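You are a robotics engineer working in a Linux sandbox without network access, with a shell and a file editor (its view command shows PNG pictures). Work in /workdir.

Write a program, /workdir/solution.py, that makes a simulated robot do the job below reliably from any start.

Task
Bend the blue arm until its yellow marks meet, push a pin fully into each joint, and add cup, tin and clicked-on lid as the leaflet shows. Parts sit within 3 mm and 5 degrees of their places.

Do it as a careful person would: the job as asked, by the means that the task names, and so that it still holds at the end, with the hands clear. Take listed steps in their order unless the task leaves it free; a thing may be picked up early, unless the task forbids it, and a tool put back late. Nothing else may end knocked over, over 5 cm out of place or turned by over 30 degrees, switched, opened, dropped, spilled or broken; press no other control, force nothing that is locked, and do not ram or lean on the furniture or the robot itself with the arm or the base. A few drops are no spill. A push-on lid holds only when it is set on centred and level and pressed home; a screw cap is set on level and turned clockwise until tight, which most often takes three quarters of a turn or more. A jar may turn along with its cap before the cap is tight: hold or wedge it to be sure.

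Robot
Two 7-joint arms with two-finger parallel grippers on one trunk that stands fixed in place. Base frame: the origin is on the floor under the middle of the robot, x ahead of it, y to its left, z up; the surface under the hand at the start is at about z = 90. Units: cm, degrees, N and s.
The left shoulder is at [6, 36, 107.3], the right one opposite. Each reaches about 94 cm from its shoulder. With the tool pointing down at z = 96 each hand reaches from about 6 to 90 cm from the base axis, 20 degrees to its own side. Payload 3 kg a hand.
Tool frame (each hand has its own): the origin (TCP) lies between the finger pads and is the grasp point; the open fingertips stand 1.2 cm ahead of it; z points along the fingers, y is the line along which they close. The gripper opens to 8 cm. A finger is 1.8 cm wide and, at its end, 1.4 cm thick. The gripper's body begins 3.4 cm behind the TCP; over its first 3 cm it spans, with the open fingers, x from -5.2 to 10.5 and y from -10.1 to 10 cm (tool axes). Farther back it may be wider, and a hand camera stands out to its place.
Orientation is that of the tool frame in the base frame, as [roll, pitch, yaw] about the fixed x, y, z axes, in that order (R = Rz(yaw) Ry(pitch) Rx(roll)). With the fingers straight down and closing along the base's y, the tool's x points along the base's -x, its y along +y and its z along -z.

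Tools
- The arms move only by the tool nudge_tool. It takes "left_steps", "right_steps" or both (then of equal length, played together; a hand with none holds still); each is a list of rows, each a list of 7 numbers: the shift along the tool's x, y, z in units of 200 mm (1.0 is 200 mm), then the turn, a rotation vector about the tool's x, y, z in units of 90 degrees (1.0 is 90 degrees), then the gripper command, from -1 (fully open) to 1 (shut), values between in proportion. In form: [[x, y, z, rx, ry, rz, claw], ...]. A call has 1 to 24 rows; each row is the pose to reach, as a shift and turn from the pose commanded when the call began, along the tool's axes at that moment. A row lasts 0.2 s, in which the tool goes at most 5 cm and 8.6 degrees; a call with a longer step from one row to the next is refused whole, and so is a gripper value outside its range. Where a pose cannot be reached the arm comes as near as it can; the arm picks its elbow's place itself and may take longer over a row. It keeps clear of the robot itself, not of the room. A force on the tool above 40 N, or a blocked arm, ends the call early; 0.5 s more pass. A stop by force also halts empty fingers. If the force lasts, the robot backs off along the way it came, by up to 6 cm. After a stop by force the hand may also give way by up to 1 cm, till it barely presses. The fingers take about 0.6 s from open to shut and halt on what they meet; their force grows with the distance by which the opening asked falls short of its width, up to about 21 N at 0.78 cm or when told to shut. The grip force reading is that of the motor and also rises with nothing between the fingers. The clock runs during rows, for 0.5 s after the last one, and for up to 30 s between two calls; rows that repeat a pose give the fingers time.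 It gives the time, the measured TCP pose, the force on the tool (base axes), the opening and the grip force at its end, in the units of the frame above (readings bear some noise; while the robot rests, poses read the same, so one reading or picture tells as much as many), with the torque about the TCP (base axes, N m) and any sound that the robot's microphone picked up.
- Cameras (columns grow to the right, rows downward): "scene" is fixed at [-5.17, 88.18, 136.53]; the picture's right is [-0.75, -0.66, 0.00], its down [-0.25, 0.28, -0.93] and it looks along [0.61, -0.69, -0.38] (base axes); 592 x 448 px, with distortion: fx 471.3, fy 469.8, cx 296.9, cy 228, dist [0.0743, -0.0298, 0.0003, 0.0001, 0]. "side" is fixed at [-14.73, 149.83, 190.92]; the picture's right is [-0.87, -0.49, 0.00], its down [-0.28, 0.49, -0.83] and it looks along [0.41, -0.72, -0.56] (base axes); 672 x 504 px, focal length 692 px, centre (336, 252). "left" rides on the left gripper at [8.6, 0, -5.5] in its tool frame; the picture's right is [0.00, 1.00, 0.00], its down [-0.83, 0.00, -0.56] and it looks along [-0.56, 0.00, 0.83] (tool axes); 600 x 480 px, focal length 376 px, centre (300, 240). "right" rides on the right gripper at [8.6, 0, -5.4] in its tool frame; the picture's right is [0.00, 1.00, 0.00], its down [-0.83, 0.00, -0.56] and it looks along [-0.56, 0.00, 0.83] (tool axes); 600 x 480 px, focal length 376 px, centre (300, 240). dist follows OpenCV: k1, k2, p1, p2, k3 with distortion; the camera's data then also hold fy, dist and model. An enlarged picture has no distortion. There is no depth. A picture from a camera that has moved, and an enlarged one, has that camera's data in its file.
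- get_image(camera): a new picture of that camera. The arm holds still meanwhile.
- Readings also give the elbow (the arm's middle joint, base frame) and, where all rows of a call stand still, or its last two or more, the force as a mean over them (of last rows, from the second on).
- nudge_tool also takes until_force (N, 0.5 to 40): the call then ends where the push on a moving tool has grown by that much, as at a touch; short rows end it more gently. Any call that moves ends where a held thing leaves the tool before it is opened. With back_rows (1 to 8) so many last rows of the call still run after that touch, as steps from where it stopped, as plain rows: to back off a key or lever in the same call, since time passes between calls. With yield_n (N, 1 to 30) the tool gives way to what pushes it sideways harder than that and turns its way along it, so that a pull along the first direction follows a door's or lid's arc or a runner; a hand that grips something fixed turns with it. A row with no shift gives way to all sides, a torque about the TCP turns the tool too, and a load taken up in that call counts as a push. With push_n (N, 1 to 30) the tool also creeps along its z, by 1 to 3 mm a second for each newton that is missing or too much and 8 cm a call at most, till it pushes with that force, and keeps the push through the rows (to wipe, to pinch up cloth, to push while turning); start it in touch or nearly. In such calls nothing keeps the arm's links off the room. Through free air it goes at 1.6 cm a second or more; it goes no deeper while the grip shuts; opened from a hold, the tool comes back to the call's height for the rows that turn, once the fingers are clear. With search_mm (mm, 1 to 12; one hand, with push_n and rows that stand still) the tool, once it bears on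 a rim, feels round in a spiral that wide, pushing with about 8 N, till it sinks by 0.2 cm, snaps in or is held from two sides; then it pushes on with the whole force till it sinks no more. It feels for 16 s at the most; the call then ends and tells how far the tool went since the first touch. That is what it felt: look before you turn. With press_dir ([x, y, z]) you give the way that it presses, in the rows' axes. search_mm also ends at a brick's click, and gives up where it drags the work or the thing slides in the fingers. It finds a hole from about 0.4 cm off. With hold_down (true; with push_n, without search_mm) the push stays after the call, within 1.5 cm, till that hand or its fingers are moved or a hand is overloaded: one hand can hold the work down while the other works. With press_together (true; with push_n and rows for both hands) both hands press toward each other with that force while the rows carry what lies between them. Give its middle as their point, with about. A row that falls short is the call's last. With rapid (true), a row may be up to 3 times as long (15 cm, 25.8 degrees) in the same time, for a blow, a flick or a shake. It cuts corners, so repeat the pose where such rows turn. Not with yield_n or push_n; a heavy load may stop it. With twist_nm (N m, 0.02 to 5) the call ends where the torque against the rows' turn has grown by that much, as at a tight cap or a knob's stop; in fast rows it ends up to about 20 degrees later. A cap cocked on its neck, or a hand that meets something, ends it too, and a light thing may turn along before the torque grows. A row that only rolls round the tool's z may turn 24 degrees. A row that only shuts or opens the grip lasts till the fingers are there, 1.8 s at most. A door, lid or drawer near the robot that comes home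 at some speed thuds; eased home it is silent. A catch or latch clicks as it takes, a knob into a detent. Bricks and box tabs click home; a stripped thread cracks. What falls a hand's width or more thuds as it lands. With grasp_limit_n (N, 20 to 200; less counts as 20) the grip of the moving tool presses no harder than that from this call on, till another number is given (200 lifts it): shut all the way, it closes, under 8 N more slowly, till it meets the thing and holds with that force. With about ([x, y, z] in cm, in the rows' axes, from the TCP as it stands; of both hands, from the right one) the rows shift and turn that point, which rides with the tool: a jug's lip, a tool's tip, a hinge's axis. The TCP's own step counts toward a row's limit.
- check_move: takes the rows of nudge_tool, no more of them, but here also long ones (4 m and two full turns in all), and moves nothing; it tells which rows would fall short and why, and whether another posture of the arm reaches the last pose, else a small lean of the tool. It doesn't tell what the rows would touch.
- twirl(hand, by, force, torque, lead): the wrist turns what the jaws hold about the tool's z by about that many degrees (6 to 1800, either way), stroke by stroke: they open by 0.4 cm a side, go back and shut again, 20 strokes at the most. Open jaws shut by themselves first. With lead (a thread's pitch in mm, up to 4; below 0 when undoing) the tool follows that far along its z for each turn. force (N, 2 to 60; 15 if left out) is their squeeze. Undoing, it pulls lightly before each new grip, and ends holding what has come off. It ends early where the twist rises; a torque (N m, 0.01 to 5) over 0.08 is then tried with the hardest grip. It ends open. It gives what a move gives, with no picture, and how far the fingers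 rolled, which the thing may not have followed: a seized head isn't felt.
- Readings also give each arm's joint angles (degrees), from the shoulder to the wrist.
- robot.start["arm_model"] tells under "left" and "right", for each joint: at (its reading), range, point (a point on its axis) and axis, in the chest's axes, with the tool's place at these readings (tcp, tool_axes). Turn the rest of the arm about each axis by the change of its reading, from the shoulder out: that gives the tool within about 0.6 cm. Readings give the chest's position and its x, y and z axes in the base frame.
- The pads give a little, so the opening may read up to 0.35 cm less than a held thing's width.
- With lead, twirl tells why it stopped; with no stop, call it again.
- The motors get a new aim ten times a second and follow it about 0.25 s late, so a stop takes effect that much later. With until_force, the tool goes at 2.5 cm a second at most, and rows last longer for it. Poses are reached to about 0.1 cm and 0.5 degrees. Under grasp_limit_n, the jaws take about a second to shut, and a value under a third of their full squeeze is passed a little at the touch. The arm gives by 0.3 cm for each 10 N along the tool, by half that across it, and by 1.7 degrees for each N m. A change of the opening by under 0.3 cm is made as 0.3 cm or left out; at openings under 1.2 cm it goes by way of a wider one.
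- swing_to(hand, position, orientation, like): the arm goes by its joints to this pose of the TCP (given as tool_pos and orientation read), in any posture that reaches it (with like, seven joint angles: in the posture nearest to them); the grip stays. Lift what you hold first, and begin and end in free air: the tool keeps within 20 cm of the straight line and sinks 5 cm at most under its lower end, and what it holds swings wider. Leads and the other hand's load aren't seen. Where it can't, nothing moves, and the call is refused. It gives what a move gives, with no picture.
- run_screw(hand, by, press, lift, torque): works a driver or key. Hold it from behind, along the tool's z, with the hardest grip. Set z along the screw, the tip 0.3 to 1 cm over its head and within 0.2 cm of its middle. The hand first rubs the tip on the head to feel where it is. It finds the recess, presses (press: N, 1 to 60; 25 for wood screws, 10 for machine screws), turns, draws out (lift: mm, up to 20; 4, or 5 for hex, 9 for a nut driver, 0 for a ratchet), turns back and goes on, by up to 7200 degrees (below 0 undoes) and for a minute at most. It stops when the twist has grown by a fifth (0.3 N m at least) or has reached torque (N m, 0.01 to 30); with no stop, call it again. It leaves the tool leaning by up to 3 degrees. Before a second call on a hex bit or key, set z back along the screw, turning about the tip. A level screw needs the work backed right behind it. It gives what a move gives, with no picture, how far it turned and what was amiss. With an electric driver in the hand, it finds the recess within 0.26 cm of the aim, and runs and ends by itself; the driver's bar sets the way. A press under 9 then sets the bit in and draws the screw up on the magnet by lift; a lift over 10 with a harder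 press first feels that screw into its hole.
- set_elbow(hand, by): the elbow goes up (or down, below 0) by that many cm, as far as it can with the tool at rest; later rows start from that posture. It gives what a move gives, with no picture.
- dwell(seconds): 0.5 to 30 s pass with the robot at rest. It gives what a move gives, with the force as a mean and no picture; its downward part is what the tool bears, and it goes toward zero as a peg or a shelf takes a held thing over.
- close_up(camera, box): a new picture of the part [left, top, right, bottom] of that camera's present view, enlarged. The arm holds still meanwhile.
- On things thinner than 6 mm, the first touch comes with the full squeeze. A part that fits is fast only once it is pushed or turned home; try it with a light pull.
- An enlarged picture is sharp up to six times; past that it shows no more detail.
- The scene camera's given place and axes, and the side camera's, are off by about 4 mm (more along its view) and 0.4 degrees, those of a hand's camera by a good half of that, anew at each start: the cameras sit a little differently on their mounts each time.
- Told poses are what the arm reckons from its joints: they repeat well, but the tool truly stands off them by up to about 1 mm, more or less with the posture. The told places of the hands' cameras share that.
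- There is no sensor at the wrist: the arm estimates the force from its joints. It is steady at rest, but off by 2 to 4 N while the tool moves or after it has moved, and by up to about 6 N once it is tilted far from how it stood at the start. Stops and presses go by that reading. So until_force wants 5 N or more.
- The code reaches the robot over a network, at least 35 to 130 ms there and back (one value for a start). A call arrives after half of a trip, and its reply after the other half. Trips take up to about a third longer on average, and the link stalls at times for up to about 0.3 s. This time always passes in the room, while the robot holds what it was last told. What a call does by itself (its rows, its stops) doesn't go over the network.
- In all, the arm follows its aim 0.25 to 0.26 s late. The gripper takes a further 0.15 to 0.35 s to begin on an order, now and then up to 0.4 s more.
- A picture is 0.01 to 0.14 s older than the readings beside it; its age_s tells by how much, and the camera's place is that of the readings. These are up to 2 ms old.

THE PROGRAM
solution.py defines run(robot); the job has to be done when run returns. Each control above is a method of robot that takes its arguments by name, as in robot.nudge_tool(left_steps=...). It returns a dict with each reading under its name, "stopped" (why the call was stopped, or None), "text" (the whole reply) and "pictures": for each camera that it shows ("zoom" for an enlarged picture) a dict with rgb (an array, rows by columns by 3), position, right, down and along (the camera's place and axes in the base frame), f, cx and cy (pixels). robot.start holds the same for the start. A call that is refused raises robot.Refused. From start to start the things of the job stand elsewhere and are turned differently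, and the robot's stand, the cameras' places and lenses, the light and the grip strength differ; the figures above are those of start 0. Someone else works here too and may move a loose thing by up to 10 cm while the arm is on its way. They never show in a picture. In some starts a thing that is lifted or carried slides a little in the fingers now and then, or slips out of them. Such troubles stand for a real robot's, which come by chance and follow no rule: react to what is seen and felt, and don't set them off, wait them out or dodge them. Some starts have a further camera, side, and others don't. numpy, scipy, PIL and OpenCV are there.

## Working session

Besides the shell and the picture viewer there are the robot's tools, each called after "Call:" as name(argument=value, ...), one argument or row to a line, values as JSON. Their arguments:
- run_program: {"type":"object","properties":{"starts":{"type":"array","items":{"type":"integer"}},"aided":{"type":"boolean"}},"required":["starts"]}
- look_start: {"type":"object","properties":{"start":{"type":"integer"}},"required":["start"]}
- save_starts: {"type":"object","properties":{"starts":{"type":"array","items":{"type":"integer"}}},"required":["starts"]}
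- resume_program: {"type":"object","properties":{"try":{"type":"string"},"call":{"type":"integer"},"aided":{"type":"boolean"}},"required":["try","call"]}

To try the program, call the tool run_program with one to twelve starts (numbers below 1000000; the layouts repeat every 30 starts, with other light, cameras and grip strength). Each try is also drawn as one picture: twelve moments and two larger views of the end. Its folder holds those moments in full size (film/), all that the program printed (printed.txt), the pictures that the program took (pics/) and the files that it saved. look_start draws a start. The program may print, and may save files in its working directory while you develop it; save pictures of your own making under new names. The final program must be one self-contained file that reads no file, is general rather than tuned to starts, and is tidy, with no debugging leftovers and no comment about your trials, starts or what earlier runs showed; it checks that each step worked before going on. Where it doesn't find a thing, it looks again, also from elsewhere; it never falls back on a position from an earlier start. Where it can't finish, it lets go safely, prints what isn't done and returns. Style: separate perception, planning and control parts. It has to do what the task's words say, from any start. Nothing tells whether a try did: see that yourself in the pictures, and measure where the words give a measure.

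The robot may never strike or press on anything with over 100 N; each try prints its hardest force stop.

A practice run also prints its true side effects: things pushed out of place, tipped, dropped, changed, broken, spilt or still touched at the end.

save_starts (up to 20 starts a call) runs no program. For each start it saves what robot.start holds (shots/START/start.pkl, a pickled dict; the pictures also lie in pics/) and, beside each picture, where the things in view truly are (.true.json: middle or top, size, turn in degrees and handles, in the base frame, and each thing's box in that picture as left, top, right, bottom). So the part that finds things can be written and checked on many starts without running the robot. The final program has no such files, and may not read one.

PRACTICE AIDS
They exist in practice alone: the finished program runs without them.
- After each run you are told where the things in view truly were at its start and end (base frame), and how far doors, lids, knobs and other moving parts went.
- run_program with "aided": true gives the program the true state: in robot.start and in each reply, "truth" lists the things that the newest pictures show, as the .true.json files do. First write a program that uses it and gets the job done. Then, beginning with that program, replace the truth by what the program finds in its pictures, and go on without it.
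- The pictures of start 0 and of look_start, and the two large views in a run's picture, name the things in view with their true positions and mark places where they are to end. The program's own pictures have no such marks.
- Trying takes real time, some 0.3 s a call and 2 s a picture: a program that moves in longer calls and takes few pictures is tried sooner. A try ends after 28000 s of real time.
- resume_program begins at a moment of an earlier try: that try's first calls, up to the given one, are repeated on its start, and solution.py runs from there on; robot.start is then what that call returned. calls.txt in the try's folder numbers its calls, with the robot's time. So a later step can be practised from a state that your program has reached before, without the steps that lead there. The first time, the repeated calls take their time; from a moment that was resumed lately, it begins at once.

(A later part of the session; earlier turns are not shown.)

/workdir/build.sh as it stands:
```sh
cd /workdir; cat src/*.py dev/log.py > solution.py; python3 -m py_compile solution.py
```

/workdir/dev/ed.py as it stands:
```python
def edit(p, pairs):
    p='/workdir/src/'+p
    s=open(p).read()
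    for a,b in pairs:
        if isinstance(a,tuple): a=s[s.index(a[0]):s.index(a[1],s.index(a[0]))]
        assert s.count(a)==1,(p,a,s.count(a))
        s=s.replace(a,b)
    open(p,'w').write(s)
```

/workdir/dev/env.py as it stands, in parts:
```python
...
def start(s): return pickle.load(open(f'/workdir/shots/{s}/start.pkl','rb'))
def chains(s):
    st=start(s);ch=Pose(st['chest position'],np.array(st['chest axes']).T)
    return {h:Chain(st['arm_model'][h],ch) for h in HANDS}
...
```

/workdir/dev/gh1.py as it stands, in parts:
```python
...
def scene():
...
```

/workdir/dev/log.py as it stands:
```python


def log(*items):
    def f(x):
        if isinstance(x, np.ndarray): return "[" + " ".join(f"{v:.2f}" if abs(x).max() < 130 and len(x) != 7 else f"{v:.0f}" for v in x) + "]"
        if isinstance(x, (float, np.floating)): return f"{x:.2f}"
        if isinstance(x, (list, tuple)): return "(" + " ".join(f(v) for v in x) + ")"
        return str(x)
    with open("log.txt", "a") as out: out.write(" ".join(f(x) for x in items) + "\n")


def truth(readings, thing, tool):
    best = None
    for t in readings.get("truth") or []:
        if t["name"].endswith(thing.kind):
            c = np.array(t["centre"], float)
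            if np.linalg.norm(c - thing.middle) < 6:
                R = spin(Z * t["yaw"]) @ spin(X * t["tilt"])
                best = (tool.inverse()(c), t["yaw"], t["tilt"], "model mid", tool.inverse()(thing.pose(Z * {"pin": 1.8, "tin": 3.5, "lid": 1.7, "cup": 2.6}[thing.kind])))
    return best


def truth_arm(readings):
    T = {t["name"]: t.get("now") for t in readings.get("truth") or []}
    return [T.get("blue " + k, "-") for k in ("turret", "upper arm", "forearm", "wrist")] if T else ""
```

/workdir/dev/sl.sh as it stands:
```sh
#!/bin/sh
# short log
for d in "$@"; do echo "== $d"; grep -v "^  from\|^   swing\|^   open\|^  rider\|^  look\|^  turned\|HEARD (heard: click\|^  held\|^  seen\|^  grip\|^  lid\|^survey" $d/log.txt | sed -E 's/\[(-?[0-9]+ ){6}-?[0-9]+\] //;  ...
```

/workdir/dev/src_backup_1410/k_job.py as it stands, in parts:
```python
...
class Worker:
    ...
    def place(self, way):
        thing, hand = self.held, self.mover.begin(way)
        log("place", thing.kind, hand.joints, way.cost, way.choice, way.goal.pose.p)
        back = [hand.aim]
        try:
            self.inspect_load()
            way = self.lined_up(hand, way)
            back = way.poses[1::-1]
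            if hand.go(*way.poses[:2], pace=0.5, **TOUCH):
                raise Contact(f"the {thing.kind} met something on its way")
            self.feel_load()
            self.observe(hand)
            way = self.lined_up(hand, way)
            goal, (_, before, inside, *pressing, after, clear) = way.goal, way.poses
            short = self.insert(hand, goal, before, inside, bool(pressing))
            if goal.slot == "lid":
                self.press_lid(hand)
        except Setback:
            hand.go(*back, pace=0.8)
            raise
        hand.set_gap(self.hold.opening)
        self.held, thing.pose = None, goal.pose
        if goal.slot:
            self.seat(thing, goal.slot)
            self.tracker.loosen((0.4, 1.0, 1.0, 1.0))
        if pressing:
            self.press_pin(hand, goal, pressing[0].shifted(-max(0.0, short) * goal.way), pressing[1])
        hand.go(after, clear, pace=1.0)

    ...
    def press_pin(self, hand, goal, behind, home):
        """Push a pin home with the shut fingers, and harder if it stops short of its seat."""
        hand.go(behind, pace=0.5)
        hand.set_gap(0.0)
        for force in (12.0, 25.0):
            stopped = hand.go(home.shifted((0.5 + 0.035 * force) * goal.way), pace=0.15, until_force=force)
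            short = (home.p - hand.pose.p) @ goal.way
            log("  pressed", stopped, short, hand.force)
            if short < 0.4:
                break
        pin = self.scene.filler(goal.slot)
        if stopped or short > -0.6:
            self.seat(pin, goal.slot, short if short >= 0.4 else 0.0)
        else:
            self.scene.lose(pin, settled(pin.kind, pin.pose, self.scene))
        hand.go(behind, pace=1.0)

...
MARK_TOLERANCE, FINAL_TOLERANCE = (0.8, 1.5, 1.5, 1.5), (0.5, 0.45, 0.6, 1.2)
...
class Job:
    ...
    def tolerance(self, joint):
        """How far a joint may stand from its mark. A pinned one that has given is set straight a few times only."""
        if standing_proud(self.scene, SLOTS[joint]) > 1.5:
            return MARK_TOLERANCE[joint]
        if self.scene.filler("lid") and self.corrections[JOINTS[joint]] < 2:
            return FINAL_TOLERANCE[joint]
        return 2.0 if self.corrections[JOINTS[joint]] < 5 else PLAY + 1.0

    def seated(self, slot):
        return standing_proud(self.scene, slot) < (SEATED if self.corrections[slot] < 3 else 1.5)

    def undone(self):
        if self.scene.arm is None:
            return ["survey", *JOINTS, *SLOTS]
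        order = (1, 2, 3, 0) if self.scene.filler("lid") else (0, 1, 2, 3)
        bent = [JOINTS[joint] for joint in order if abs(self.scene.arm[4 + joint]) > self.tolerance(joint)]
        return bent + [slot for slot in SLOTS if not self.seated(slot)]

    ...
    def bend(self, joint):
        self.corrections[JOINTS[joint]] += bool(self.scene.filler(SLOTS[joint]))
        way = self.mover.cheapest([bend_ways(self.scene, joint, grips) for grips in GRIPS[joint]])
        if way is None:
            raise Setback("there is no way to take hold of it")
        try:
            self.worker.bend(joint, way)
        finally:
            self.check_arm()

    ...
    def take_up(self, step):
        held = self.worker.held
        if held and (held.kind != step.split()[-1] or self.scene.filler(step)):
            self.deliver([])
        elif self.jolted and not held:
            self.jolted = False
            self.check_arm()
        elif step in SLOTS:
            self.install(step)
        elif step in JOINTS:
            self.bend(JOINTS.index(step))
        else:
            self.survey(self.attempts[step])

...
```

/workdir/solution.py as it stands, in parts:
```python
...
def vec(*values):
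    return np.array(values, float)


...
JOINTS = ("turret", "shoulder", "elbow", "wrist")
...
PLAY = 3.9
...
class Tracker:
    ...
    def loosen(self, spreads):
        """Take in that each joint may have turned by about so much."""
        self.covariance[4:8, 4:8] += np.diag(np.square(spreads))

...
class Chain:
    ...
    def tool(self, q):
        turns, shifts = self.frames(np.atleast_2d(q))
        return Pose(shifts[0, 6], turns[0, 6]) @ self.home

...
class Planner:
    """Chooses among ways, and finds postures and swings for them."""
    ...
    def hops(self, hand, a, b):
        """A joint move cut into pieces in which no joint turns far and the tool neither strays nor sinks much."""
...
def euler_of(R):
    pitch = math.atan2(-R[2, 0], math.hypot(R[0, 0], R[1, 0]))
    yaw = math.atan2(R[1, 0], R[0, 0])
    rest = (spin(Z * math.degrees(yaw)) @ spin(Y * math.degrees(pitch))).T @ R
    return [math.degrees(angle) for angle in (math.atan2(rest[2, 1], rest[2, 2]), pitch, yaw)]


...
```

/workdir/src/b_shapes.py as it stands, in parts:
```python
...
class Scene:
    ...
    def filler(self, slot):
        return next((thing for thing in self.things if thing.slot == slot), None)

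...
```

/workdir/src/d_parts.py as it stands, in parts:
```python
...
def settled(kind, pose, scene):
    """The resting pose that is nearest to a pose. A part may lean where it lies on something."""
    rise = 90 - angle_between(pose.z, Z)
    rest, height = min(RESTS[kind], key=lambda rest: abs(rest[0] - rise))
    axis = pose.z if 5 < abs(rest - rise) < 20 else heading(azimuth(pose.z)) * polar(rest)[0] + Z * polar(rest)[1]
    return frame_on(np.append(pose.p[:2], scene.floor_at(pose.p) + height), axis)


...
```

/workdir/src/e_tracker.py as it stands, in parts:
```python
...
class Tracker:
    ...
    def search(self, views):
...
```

Call:
resume_program(
  try="039_start14",
  call=261,
  aided=true,
)

```text
start 14: the program ran to its end; ended at 1103 s after 204 calls; force stops 0; side effects: arm tin lid is still touched; picture: runs/050_start14/film.png
truly, at the start (base frame, cm): red locking pin middle [41.0, 10.8, 90.8], turned 128.0 degrees; red locking pin middle [41.6, 4.4, 90.8], turned -120.0 degrees; red locking pin middle [48.6, 32.5, 90.8], turned -167.0 degrees; red locking pin middle [71.5, -7.6, 90.8], turned -140.0 degrees; small shaker tin middle [50.3, -47.5, 93.5], turned 75.0 degrees; small orange cup middle [47.6, -30.0, 92.6], turned 158.0 degrees; small shaker lid middle [41.8, -38.3, 91.7], turned -115.0 degrees; blue wrist middle [70.9, -20.6, 105.1], turned to 45.0 degrees (shut -45.0, open 75.0); blue forearm middle [69.1, -12.6, 108.7], turned to -60.0 degrees (shut -90.0, open 15.0); blue upper arm middle [60.6, -2.6, 105.8], turned to 30.0 degrees (shut -30.0, open 45.0); blue turret middle [59.0, 3.8, 96.9], turned to 30.0 degrees (shut -45.0, open 60.0); pin holder middle [55.0, 26.0, 92.0], turned -90.0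 degrees; leaflet middle [87.9, 22.4, 103.3], turned -93.0 degrees
truly, at the end (base frame, cm): red locking pin middle [57.3, -1.7, 118.2], turned -94.0 degrees; red locking pin middle [55.5, 8.2, 94.1], turned 57.0 degrees; red locking pin middle [57.2, 3.8, 102.4], turned -89.0 degrees; red locking pin middle [57.4, -10.3, 106.8], turned -89.0 degrees; small shaker tin middle [57.5, -17.0, 104.8], turned 121.0 degrees; small orange cup middle [47.6, -30.0, 92.6], turned 158.0 degrees; small shaker lid middle [44.7, -46.8, 101.5], turned -133.0 degrees; blue wrist middle [57.5, -11.7, 104.9], turned to 0.1 degrees (shut -45.0, open 75.0); blue forearm middle [59.8, -6.3, 111.0], turned to 0.4 degrees (shut -90.0, open 15.0)
truly, parts that move: blue wrist turns from -45 (shut) to 75 (open) degrees: 45 at the start, 0.1 to 45 on the way, 0.1 at the end; blue forearm turns from -90 (shut) to 15 (open) degrees: -60 at the start, -60 to 0.4 on the way, 0.4 at the end; blue upper arm turns from -30 (shut) to 45 (open) degrees: 30 at the start, 0.2 to 30 on the way, 0.2 at the end; blue turret turns from -45 (shut) to 60 (open) degrees: 30 at the start, 1 to 30 on the way, 1 at the end
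Lid: the way is no longer free.
```

```bash
cd /workdir; sh dev/sl.sh runs/050_start14; grep  "seen\|grip\|held" runs/050_start14/log.txt | head -50 | cut -c1-200
```

```text
== runs/050_start14
pick lid [44.92 -36.41 90.00] right 0.86 [-0.00 -0.00 -1.00] 1.76 (255 0) TIPPING -90 [45.00 -45.00 99.00] place lid 0.53 (165 0 0.00) [45.00 -45.00 99.00] in - 0.01 [-0.60 -2.50 -3.20] [45.00 -45.00 99.00]
pick lid [44.91 -54.39 92.62] right 2.81 [-1.00 0.00 -0.09] 1.76 (0 0) place lid 8.15 (0 0 0.00) [45.85 -45.85 91.57] in - 0.04 [0.70 -1.90 3.20] [45.85 -45.85 91.57]
pick lid [46.41 -45.73 90.00] right 0.62 [-0.34 -0.00 -0.94] 1.76 (315 0) TIPPING 90 [45.00 -45.00 99.00] place lid 0.62 (15 0 0.00) [45.00 -45.00 99.00] in - -0.01 [-1.10 1.60 -0.20] [45.00 -45.00 99.00]
shove lid [41.80 -39.47 92.62] right 6.25 [-8.77 -6.64 0.00] 8.00 [-0.33 -0.04 -0.94] shoved - [-9.22 -7.03 -0.05] [0.40 -0.70 -0.20]
pick lid [32.31 -45.65 92.62] right 2.32 [-1.00 0.00 -0.09] 1.76 (0 0) place lid 8.12 (0 0 0.00) [45.00 -46.20 91.57] in - 0.05 [-0.40 -2.10 0.80] [45.00 -46.20 91.57]
pick lid [45.22 -46.49 90.00] right 0.94 [0.34 -0.00 -0.94] 1.76 (225 0) TIPPING 180 [60.00 -45.00 97.00] place lid 0.83 (165 0 0.00) [60.00 -45.00 97.00] in - -0.03 [-1.30 1.10 -3.00] [60.00 -45.00 97.00]
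pick lid [50.17 -45.07 92.62] right 2.20 [-1.00 0.00 -0.09] 1.76 (0 0) place lid 8.52 (0 0 0.00) [45.00 -46.20 91.57] in - 0.02 [0.10 -1.50 -1.00] [45.00 -46.20 91.57]
pick lid [45.00 -46.20 91.57] right 1.45 [-0.72 -0.00 -0.69] 1.76 (0 0) SETBACK the way is no longer free
pick lid [44.71 -46.76 90.00] right 1.27 [-0.00 -0.00 -1.00] 1.76 (270 0)
  seen True [44.93 -36.27 90.00] [0.00 -0.00 1.00]
  seen True [44.93 -36.24 90.00] [-0.00 -0.00 1.00]
  grip 1.68 [-2.20 -1.00 6.00]
  held 0.90 166 ([-0.05 -0.04 3.53] [0.02 -0.00 -1.00]) true ([0.09 -0.02 1.84] -113.00 0 model mid [-0.00 0.00 1.65])
  held 0.91 169 ([-0.06 0.03 3.60] [0.02 -0.00 -1.00]) true ([0.11 0.05 1.82] -142.00 71 model mid [-0.01 -0.05 1.83])
  seen True [44.99 -54.26 92.62] [-0.09 0.81 -0.57]
  seen True [44.98 -54.26 92.62] [-0.12 0.81 -0.57]
  grip 1.66 [-1.10 2.20 2.90]
  held 0.76 326 ([3.16 -0.05 1.27] [-1.00 0.01 -0.07]) true ([1.63 0.01 1.13] 110.00 123 model mid [1.34 -0.00 0.92])
  held 0.90 391 ([3.12 -0.07 1.41] [-0.99 0.02 -0.11]) true ([1.64 -0.08 1.13] -54.00 40 model mid [1.46 -0.02 1.15])
  seen True [46.46 -45.77 90.00] [0.00 -0.00 1.00]
  seen True [46.47 -45.78 90.00] [0.00 -0.00 1.00]
  grip 1.68 [0.60 -1.10 7.20]
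  held 0.95 211 ([1.12 -0.04 3.56] [-0.33 0.00 -0.94]) true ([0.74 0.00 1.93] -47.00 0 model mid [0.60 0.00 1.64])
  held 0.79 176 ([1.18 -0.01 3.58] [-0.32 0.00 -0.95]) true ([0.68 0.00 1.96] -53.00 72 model mid [0.56 -0.03 1.95])
  seen True [32.61 -45.58 92.62] [0.71 0.41 -0.57]
  seen True [32.54 -45.61 92.62] [0.71 0.42 -0.57]
  grip 1.66 [1.20 -1.20 1.70]
  held 0.81 348 ([3.14 0.01 1.33] [-1.00 -0.01 -0.08]) true ([1.56 0.04 1.10] 104.00 123 model mid [1.34 0.00 0.92])
  held 0.89 389 ([3.04 0.02 1.42] [-0.99 -0.01 -0.12]) true ([1.51 0.00 1.16] -159.00 39 model mid [1.44 -0.00 1.19])
  seen True [45.25 -46.72 90.00] [-0.00 -0.00 1.00]
  seen True [45.23 -46.70 90.00] [0.00 -0.00 1.00]
  grip 1.68 [-1.10 0.60 6.10]
  held 0.81 142 ([-1.16 0.01 3.45] [0.44 -0.01 -0.90]) true ([-0.49 -0.03 1.85] -156.00 0 model mid [-0.60 0.00 1.64])
  held 0.93 151 ([-0.90 0.02 3.18] [0.34 -0.01 -0.94]) true ([-0.48 -0.03 1.92] 121.00 65 model mid [-0.41 0.00 1.92])
  seen True [50.12 -45.08 92.62] [0.82 0.05 -0.57]
  seen True [50.15 -45.06 92.62] [0.82 0.05 -0.57]
  grip 1.66 [1.80 -0.50 3.30]
  held 0.75 321 ([3.23 0.08 1.37] [-1.00 -0.01 -0.07]) true ([1.63 0.03 1.08] 45.00 124 model mid [1.34 -0.00 0.92])
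  held 0.83 362 ([3.06 0.08 1.35] [-0.99 -0.02 -0.12]) true ([1.58 0.08 1.08] -124.00 40 model mid [1.54 0.05 1.25])
  seen True [44.71 -46.76 90.00] [-0.00 -0.00 1.00]
  seen True [44.73 -46.79 90.00] [0.00 -0.00 1.00]
  seen True [44.69 -46.72 90.00] [-0.00 -0.00 1.00]
  grip 1.68 [-0.90 0.90 4.60]
  held 0.96 176 ([-0.03 -0.01 3.53] [0.03 0.00 -1.00]) true ([0.12 -0.03 1.81] -133.00 0 model mid [0.00 0.00 1.65])
```

```bash
cd /workdir/dev; python3 - <<'E'
from ed import edit
edit('k_job.py',[("        self.held, thing.pose = None, goal.pose\n","        self.held, thing.pose = None, settled(thing.kind, goal.pose, self.scene)\n"),
("        if held and (held.kind != step.split()[-1] or self.scene.filler(step)):","        if held and (self.jolted or held.kind != step.split()[-1] or self.scene.filler(step)):"),
("        elif self.jolted and not held:","        elif self.jolted:")])
E
cd ..; for s in 43 47; do echo == $s; sed -n '/^place lid/,$p' runs/039_start$s/log.txt | grep "^bend\|turned\|SETBACK\|^  look\|^place\|^pick" | sed -E 's/\[(-?[0-9]+ ){6}-?[0-9]+\] //; s/^  look (True|False) \[[-0-9.]+ [-0-9.]+ [-0-9.]+ [-0-9.]+ ([^]]*)\].*(\([^(]*\))$/  look \1 \2 \3/' | cut -c1-90; done
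```

```text
== 43
place lid 3.06 (255 0 0.30) [57.72 -12.11 107.39]
  look True 0.83 0.12 0.32 0.55 (1.10 0.30 0.30 0.30)
  look True 0.86 0.13 0.31 0.54 (1.10 0.30 0.30 0.30)
SETBACK the lid did not click
place lid 1.02 (255 0 0.00) [45.00 -21.00 90.00]
  look True 0.85 3.90 3.90 3.90 (0.10 4.20 4.00 3.80)
  look False 0.85 3.90 3.90 3.90 (0.10 4.20 4.00 3.80)
  look True 0.85 3.90 3.90 3.89 (0.10 4.20 4.00 3.80)
bend 1 left 0.99 2
  look False 0.85 3.90 3.90 3.89 (0.10 4.20 4.00 3.80)
  turned -3.75 [-2.70 -3.10 -0.50] [0.00 0.15 0.22]
  look True 0.44 0.12 3.76 3.31 (0.50 0.40 3.60 3.30)
bend 2 right 0.79 3
  look True 0.43 0.10 3.83 3.15 (0.50 0.40 3.60 3.30)
  turned -3.66 [-3.90 1.40 -2.50] [-0.01 -0.04 0.07]
  look True 0.74 0.18 0.01 3.02 (0.80 0.40 -0.20 3.00)
bend 3 right 1.63 4
  look True 0.59 0.13 -0.01 2.79 (0.80 0.40 -0.20 3.00)
  turned -2.81 [-1.10 -0.20 -0.70] [-0.02 -0.03 0.02]
  look True 0.74 0.28 0.12 -0.27 (0.80 0.40 -0.00 -0.20)
pick lid [45.08 -20.89 90.00] right 0.69 [0.34 -0.00 -0.94] 1.76 (165 0)
  look False 0.74 0.28 0.12 -0.27 (0.80 0.40 -0.00 -0.20)
  look False 0.74 0.28 0.12 -0.27 (0.80 0.40 -0.00 -0.20)
  look False 0.74 0.28 0.12 -0.27 (0.80 0.40 -0.00 -0.20)
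place lid 2.84 (135 0 0.30) [57.68 -12.10 107.54]
  look True 0.79 0.29 0.13 -0.29 (0.80 0.40 -0.00 -0.20)
  look False 0.79 0.29 0.13 -0.29 (0.80 0.40 -0.00 -0.20)
  look True 0.54 3.73 3.98 4.20 (0.80 3.90 4.00 3.40)
bend 1 left 0.99 2
  look True 0.65 3.74 4.00 4.29 (0.80 3.90 4.00 3.40)
  turned -3.85 [-1.50 -5.40 0.00] [0.01 0.13 0.21]
  look True 0.63 -0.09 3.62 4.19 (0.70 0.10 3.60 3.30)
bend 2 right 1.36 3
  look True 0.64 -0.10 3.66 4.11 (0.70 0.10 3.60 3.30)
  turned -3.67 [-1.10 1.80 -3.20] [-0.06 -0.03 0.02]
  look True 0.97 -0.11 0.13 3.68 (1.00 0.10 0.10 3.10)
bend 3 right 5.02 4
  look False 0.97 -0.11 0.13 3.68 (1.00 0.10 0.10 3.10)
  turned -3.58 [0.10 0.30 -2.40] [-0.01 -0.06 -0.03]
  look True -0.68 0.85 -0.16 0.56 (-0.90 1.00 -0.40 0.70)
bend 0 right 2.42 3
  look False -0.68 0.85 -0.16 0.56 (-0.90 1.00 -0.40 0.70)
  turned 0.64 [-5.30 0.30 0.70] [-0.02 -0.05 -0.03]
  look True 0.94 0.82 0.06 0.67 (1.00 1.00 -0.10 0.90)
bend 0 right 2.22 3
  look False 0.94 0.82 0.06 0.67 (1.00 1.00 -0.10 0.90)
  turned -0.75 [-0.80 2.80 0.70] [0.01 0.02 -0.01]
  look True 0.11 0.83 0.29 0.76 (0.20 1.00 0.10 0.90)
  look True 0.19 0.92 0.23 0.85 (0.20 1.00 0.10 0.90)
  look True 0.26 0.92 0.25 0.84 (1.10 1.00 0.30 1.20)
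pick cup [55.05 -35.74 90.00] right 3.79 [-0.66 -0.00 -0.75] 5.00 (240 1)
  look True 0.30 0.95 0.26 0.87 (- 1.00 0.30 1.20)
  look False 0.30 0.95 0.26 0.87 (1.10 1.00 0.30 1.20)
  look True 0.30 0.95 0.26 0.87 (- 1.00 0.30 1.20)
place cup 2.34 (180 1 0.00) [52.87 -5.06 90.70]
  look True 0.37 0.98 0.30 0.90 (1.10 1.00 0.30 1.20)
  look True 0.37 0.98 0.30 0.90 (1.10 1.00 0.30 1.20)
  look True 0.78 0.89 0.35 0.70 (1.10 1.00 0.30 1.20)
== 47
place lid 2.89 (150 0 0.30) [57.75 -22.11 107.65]
  look True 0.98 -0.17 0.09 0.69 (1.10 0.10 -0.00 0.50)
  look True 0.98 -0.17 0.10 0.74 (1.10 0.10 -0.00 0.50)
  look True 0.33 3.38 4.12 3.14 (0.30 3.70 3.80 3.60)
bend 1 left 1.03 2
  look True 0.31 3.38 4.08 3.19 (0.30 3.70 3.80 3.60)
  turned -3.27 [-1.40 -5.60 -2.90] [0.00 0.03 0.07]
  look True 0.28 0.05 3.89 2.84 (0.40 0.30 3.70 3.40)
bend 2 right 1.65 3
  look True 0.38 0.03 3.94 2.87 (0.40 0.30 3.70 3.40)
  turned -3.89 [-1.50 0.50 -4.60] [-0.03 -0.01 0.10]
  look True 0.80 0.09 -0.02 2.82 (0.90 0.30 -0.20 3.10)
bend 3 right 4.31 4
  look True 0.92 0.13 -0.00 2.88 (0.90 0.30 -0.20 3.10)
  turned -2.86 [1.00 -0.90 -2.60] [-0.02 -0.05 -0.00]
  look True 0.21 0.63 0.06 0.56 (0.30 0.90 -0.20 1.20)
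bend 1 left 1.03 2
  look True 0.15 0.64 0.03 0.55 (0.30 0.90 -0.20 1.20)
  turned -0.52 [-1.00 -4.10 0.70] [0.05 0.06 0.06]
  look True 0.13 0.13 0.10 0.73 (0.30 0.30 -0.10 1.20)
pick cup [57.92 -32.81 90.00] right 3.72 [-0.66 -0.00 -0.75] 5.00 (240 1)
  look True 0.30 0.21 0.12 0.95 (0.30 0.30 -0.10 1.20)
  look True 0.30 0.23 0.14 0.96 (0.30 0.30 -0.10 1.20)
  look True 0.29 0.26 0.13 0.98 (0.30 0.30 -0.10 1.20)
place cup 2.37 (180 1 0.00) [52.85 -15.04 90.73]
  look True 0.28 0.26 0.11 1.00 (0.30 0.30 -0.10 1.20)
  look True 0.28 0.26 0.11 1.00 (0.30 0.30 -0.10 1.20)
  look True 0.16 0.22 -0.03 1.03 (0.30 0.30 -0.10 1.20)
  look False 0.16 0.22 -0.03 1.03 (0.30 0.30 -0.10 1.20)
  look True 0.32 0.24 0.01 0.96 (1.10 0.50 -0.00 1.20)
```

```bash
cd /workdir; python3 - <<'E'
import re,glob
for f in sorted(glob.glob('runs/039_*/log.txt'))+sorted(glob.glob('runs/04[89]_*/log.txt')):
    prev=None;between=[]
    for l in open(f):
        m=re.search(r'\(([-0-9.]+|-) ([-0-9.]+|-) ([-0-9.]+|-) ([-0-9.]+|-)\)$',l.strip()) if l.startswith('  look') else None
        if m and '-' not in m.groups():
            now=[float(x) for x in m.groups()]
            acts=[b for b in between if re.match(r'  (turned|in |pressed|lid|shoved)|SETBACK',b)]
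            if prev and not acts and max(abs(a-b) for a,b in zip(now,prev))>0.25:
                print(f[5:16],prev,now,[b.strip()[:75] for b in between if re.match('  from|pick|place|bend',b)],'after',last[:75])
            for b in between:
                if re.match('  from|pick|place|bend',b): last=b.strip()
            prev=now;between=[]
        else: between.append(l)
E
```

```text
(no output)
```

```bash
cd /workdir; python3 - <<'E'
import re,glob
last=''
for f in sorted(glob.glob('runs/039_*/log.txt'))+sorted(glob.glob('runs/04[89]_*/log.txt')):
    prev=None;between=[]
    for l in open(f):
        m=re.search(r'\(([-0-9.]+) ([-0-9.]+) ([-0-9.]+) ([-0-9.]+)\)$',l.strip()) if l.startswith('  look') else None
        if m and '-' not in m.groups():
            now=[float(x) for x in m.groups()]
            acts=[b for b in between if re.match(r'  (turned|in |pressed|lid|shoved)|SETBACK',b)]
            if prev and not acts and max(abs(a-b) for a,b in zip(now,prev))>0.25:
                print(f[5:16],prev,now,[b.strip()[:75] for b in between if re.match('  from|pick|place|bend',b)],'after',last[:75])
            for b in between:
                if re.match('  from|pick|place|bend',b): last=b.strip()
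            prev=now;between=[]
        else: between.append(l)
E
tail -22 runs/039_start47/log.txt | cut -c1-200
```

```text
  from left [33.69 -20.63 121.05] [66 24 -4 69 -21 98 78] 0.75
  look True [58.62 -1.57 90.00 -0.00 0.16 0.22 -0.03 1.03] 9 9 9 6 8 5 9 6 7 5 2 5 742 () (0.30 0.30 -0.10 1.20)
  rider cup 0.03 0.72 77
  rider shoulder pin 0.17 0.97 56
  rider turret pin 0.07 0.72 42
  rider elbow pin 0.16 1.00 60
  rider wrist pin 0.34 1.00 60
  rider tin 0.16 0.83 71
  rider lid -0.01 0.83 143
repress wrist pin left (0 240) 0.34
  look False [58.62 -1.57 90.00 -0.00 0.16 0.22 -0.03 1.03] - - 7 4 9 9 - - - 5 4 4 272 () (0.30 0.30 -0.10 1.20)
   open True 0.00
  pressed True -0.05 [-8.40 0.60 -2.70]
  from right [33.67 -20.64 121.00] [38 -40 -12 145 4 52 8] 0.51
  look True [58.68 -1.55 90.01 -0.00 0.32 0.24 0.01 0.96] 9 9 9 6 8 7 9 4 5 6 2 3 690 () (1.10 0.50 -0.00 1.20)
  rider cup 0.01 0.74 79
  rider shoulder pin 0.20 0.95 55
  rider turret pin 0.03 0.57 33
  rider elbow pin 0.11 1.00 61
  rider wrist pin 0.15 1.00 60
  rider tin 0.19 0.72 63
  rider lid 0.01 0.67 117
```

```bash
cd /workdir/dev; python3 - <<'E'
from ed import edit
edit('k_job.py',[(("        if self.scene.filler(\"lid\") and self.corrections","    def seated("),'''        made = self.corrections[joint, self.lid_on()]
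        if self.lid_on() and made < 3:
            return FINAL_TOLERANCE[joint]
        return 2.0 if made < 5 else PLAY + 1.0

    def lid_on(self):
        return self.scene.filler("lid") is not None

'''),
('(1, 2, 3, 0) if self.scene.filler("lid") else','(1, 2, 3, 0) if self.lid_on() else'),
("self.corrections[JOINTS[joint]] += ","self.corrections[joint, self.lid_on()] += "),
("        pin = self.scene.filler(goal.slot)\n        if stopped or","        self.tracker.loosen((0.7, 0.3, 0.3, 0.3))\n        pin = self.scene.filler(goal.slot)\n        if stopped or"),
])
E
cat > s_hop.py <<'E'

def run(robot):
    np.set_printoptions(linewidth=200, suppress=True, precision=0)
    P = Planner(robot.start); ch = P.chains["right"]
    a = np.array(robot.start["right_joint angles"])
    g = vec(55,55,26,59,-92,102,-66) if a[0] > 0 else vec(-62,-38,112,116,-52,55,-60)
    now = a
    for x, y in ((a, g), (g, a), (a, g)):
        for q in P.hops("right", x, y):
            T = ch.tool(q); t0 = robot.dwell(seconds=0.5)["t"]
            r = robot.swing_to(hand="right", position=T.p.tolist(), orientation=euler_of(T.R), like=q.tolist())
            c = np.array(r["right_joint angles"])
            print(q, "off %.0f extra %.2f" % (abs(c - q).max(), r["t"] - t0 - abs(c - now).max() / 45), bool(r["stopped"]))
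            now = c
            if r["stopped"]: return
E
cd ..; sh build.sh; cat dev/s_hop.py >> solution.py
```

```text
(no output)
```

Call:
resume_program(
  try="039_start45",
  call=83,
)

```text
start 45: the program ran to its end; ended at 222 s after 24 calls; force stops 0; side effects: arm pin wrist is still touched; picture: runs/051_start45/film.png
truly, at the start (base frame, cm): red locking pin middle [71.7, 24.4, 90.8], turned -173.0 degrees; red locking pin middle [40.2, 34.3, 90.8], turned 22.0 degrees; red locking pin middle [47.9, 37.0, 90.8], turned 10.0 degrees; red locking pin middle [39.3, 11.4, 90.8], turned -120.0 degrees; small shaker tin middle [56.8, -15.8, 93.5], turned 58.0 degrees; small orange cup middle [57.3, -24.8, 92.6], turned 54.0 degrees; small shaker lid middle [43.0, -17.4, 91.7], turned 171.0 degrees; blue wrist middle [70.9, -5.6, 105.1], turned to 45.0 degrees (shut -45.0, open 75.0); blue forearm middle [69.1, 2.4, 108.7], turned to -60.0 degrees (shut -90.0, open 15.0); blue upper arm middle [60.6, 12.4, 105.8], turned to 30.0 degrees (shut -30.0, open 45.0); blue turret middle [59.0, 18.8, 96.9], turned to 30.0 degrees (shut -45.0, open 60.0); pin holder middle [55.0, 41.0, 92.0], turned -90.0 degrees
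truly, at the end (base frame, cm): red locking pin middle [71.7, 24.4, 90.8], turned -173.0 degrees; red locking pin middle [40.2, 34.3, 90.8], turned 22.0 degrees; red locking pin middle [47.9, 37.0, 90.8], turned 10.0 degrees; red locking pin middle [52.3, 25.1, 103.1], turned 58.0 degrees; small shaker tin middle [56.8, -15.8, 93.5], turned 58.0 degrees; small orange cup middle [57.3, -24.8, 92.6], turned 54.0 degrees; small shaker lid middle [43.0, -17.4, 91.7], turned 171.0 degrees; blue upper arm middle [57.3, 15.6, 108.3], turned to 0.2 degrees (shut -30.0, open 45.0); blue turret middle [59.1, 18.5, 96.9], turned to 0.7 degrees (shut -45.0, open 60.0); blue forearm middle [59.7, 8.6, 111.0], turned to 0.1 degrees (shut -90.0, open 15.0); pin holder middle [55.0, 41.0, 92.0], turned -90.0 degrees; blue wrist middle [57.4, 3.2, 104.9], turned to 0.3 degrees (shut -45.0, open 75.0); leaflet middle [87.0, 38.3, 103.3], turned -87.0 degrees
truly, parts that move: blue wrist turns from -45 (shut) to 75 (open) degrees: 45 at the start, 0.3 to 45 on the way, 0.3 at the end; blue forearm turns from -90 (shut) to 15 (open) degrees: -60 at the start, -60 to 0.1 on the way, 0.1 at the end; blue upper arm turns from -30 (shut) to 45 (open) degrees: 30 at the start, 0.2 to 30 on the way, 0.2 at the end; blue turret turns from -45 (shut) to 60 (open) degrees: 30 at the start, 0.7 to 30 on the way, 0.7 at the end
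[ 61.  18.  -4. 108. -37.  68.  54.] off 0 extra 0.82 False
[ 59.  30.   6.  91. -55.  79.  14.] off 0 extra 0.80 False
[ 57.  43.  16.  75. -74.  91. -26.] off 2 extra 0.81 False
[ 55.  55.  26.  59. -92. 102. -66.] off 3 extra 0.81 False
[ 57.  43.  16.  75. -74.  91. -26.] off 1 extra 0.81 False
[ 59.  30.   6.  91. -55.  79.  14.] off 0 extra 0.91 False
[ 61.  18.  -4. 108. -37.  68.  54.] off 3 extra 0.79 False
[ 64.   6. -13. 124. -19.  57.  94.] off 5 extra 0.82 False
[ 61.  18.  -4. 108. -37.  68.  54.] off 0 extra 0.81 False
[ 59.  30.   6.  91. -55.  79.  14.] off 0 extra 0.80 False
[ 57.  43.  16.  75. -74.  91. -26.] off 1 extra 0.91 False
[ 55.  55.  26.  59. -92. 102. -66.] off 3 extra 0.81 False
```

Call:
resume_program(
  try="039_start47",
  call=84,
)

```text
start 47: the program ran to its end; ended at 228 s after 24 calls; force stops 0; side effects: arm pin turret is still touched; picture: runs/052_start47/film.png
truly, at the start (base frame, cm): red locking pin middle [42.3, 7.1, 90.8], turned -140.0 degrees; red locking pin middle [66.3, 12.4, 90.8], turned 5.0 degrees; red locking pin middle [65.2, 18.9, 90.8], turned -80.0 degrees; red locking pin middle [43.4, -2.4, 90.8], turned -159.0 degrees; small shaker tin middle [64.1, -50.8, 93.5], turned 128.0 degrees; small orange cup middle [57.9, -32.9, 92.6], turned -5.0 degrees; small shaker lid middle [38.5, -32.7, 91.7], turned -55.0 degrees; blue upper arm middle [60.6, -7.6, 105.8], turned to 30.0 degrees (shut -30.0, open 45.0); blue turret middle [59.0, -1.2, 96.9], turned to 30.0 degrees (shut -45.0, open 60.0); pin holder middle [55.0, 21.0, 92.0], turned -90.0 degrees; blue wrist middle [70.9, -25.6, 105.1], turned to 45.0 degrees (shut -45.0, open 75.0); leaflet middle [83.3,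 26.9, 103.3], turned -92.0 degrees; blue forearm middle [69.1, -17.6, 108.7], turned to -60.0 degrees (shut -90.0, open 15.0)
truly, at the end (base frame, cm): red locking pin middle [51.8, 5.1, 102.5], turned 59.0 degrees; red locking pin middle [66.3, 12.4, 90.8], turned 5.0 degrees; red locking pin middle [65.2, 18.9, 90.8], turned -80.0 degrees; red locking pin middle [43.4, -2.4, 90.8], turned -159.0 degrees; small shaker tin middle [64.1, -50.8, 93.5], turned 128.0 degrees; small orange cup middle [57.9, -32.9, 92.6], turned -5.0 degrees; small shaker lid middle [38.5, -32.7, 91.7], turned -55.0 degrees; blue upper arm middle [57.3, -4.4, 108.3], turned to 0.2 degrees (shut -30.0, open 45.0); blue turret middle [59.1, -1.5, 96.9], turned to 0.6 degrees (shut -45.0, open 60.0); blue forearm middle [59.7, -11.4, 111.0], turned to -0.3 degrees (shut -90.0, open 15.0); pin holder middle [55.0, 21.0, 92.0], turned -90.0 degrees; blue wrist middle [57.4, -16.8, 105.0], turned to 0.7 degrees (shut -45.0, open 75.0); leaflet middle [83.3, 26.9, 103.3], turned -92.0 degrees
truly, parts that move: blue upper arm turns from -30 (shut) to 45 (open) degrees: 30 at the start, 0.2 to 30 on the way, 0.2 at the end; blue turret turns from -45 (shut) to 60 (open) degrees: 30 at the start, 0.6 to 30 on the way, 0.6 at the end; blue wrist turns from -45 (shut) to 75 (open) degrees: 45 at the start, 0.7 to 45 on the way, 0.7 at the end; blue forearm turns from -90 (shut) to 15 (open) degrees: -60 at the start, -60 to -0.3 on the way, -0.3 at the end
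[-54. -47.  97. 114.  16.  66.  42.] off 0 extra 0.95 False
[-56. -44. 102. 115.  -7.  62.   8.] off 0 extra 0.94 False
[-59. -41. 107. 115. -29.  59. -26.] off 1 extra 0.93 False
[-62. -38. 112. 116. -52.  55. -60.] off 1 extra 0.95 False
[-59. -41. 107. 115. -29.  59. -26.] off 1 extra 0.95 False
[-56. -44. 102. 115.  -7.  62.   8.] off 0 extra 0.93 False
[-54. -47.  97. 114.  16.  66.  42.] off 0 extra 0.84 False
[-51. -50.  92. 114.  38.  69.  76.] off 1 extra 0.84 False
[-54. -47.  97. 114.  16.  66.  42.] off 0 extra 0.93 False
[-56. -44. 102. 115.  -7.  62.   8.] off 1 extra 0.94 False
[-59. -41. 107. 115. -29.  59. -26.] off 2 extra 1.04 False
[-62. -38. 112. 116. -52.  55. -60.] off 0 extra 0.85 False
```

```bash
cd /workdir; sh build.sh
```

```text
(no output)
```

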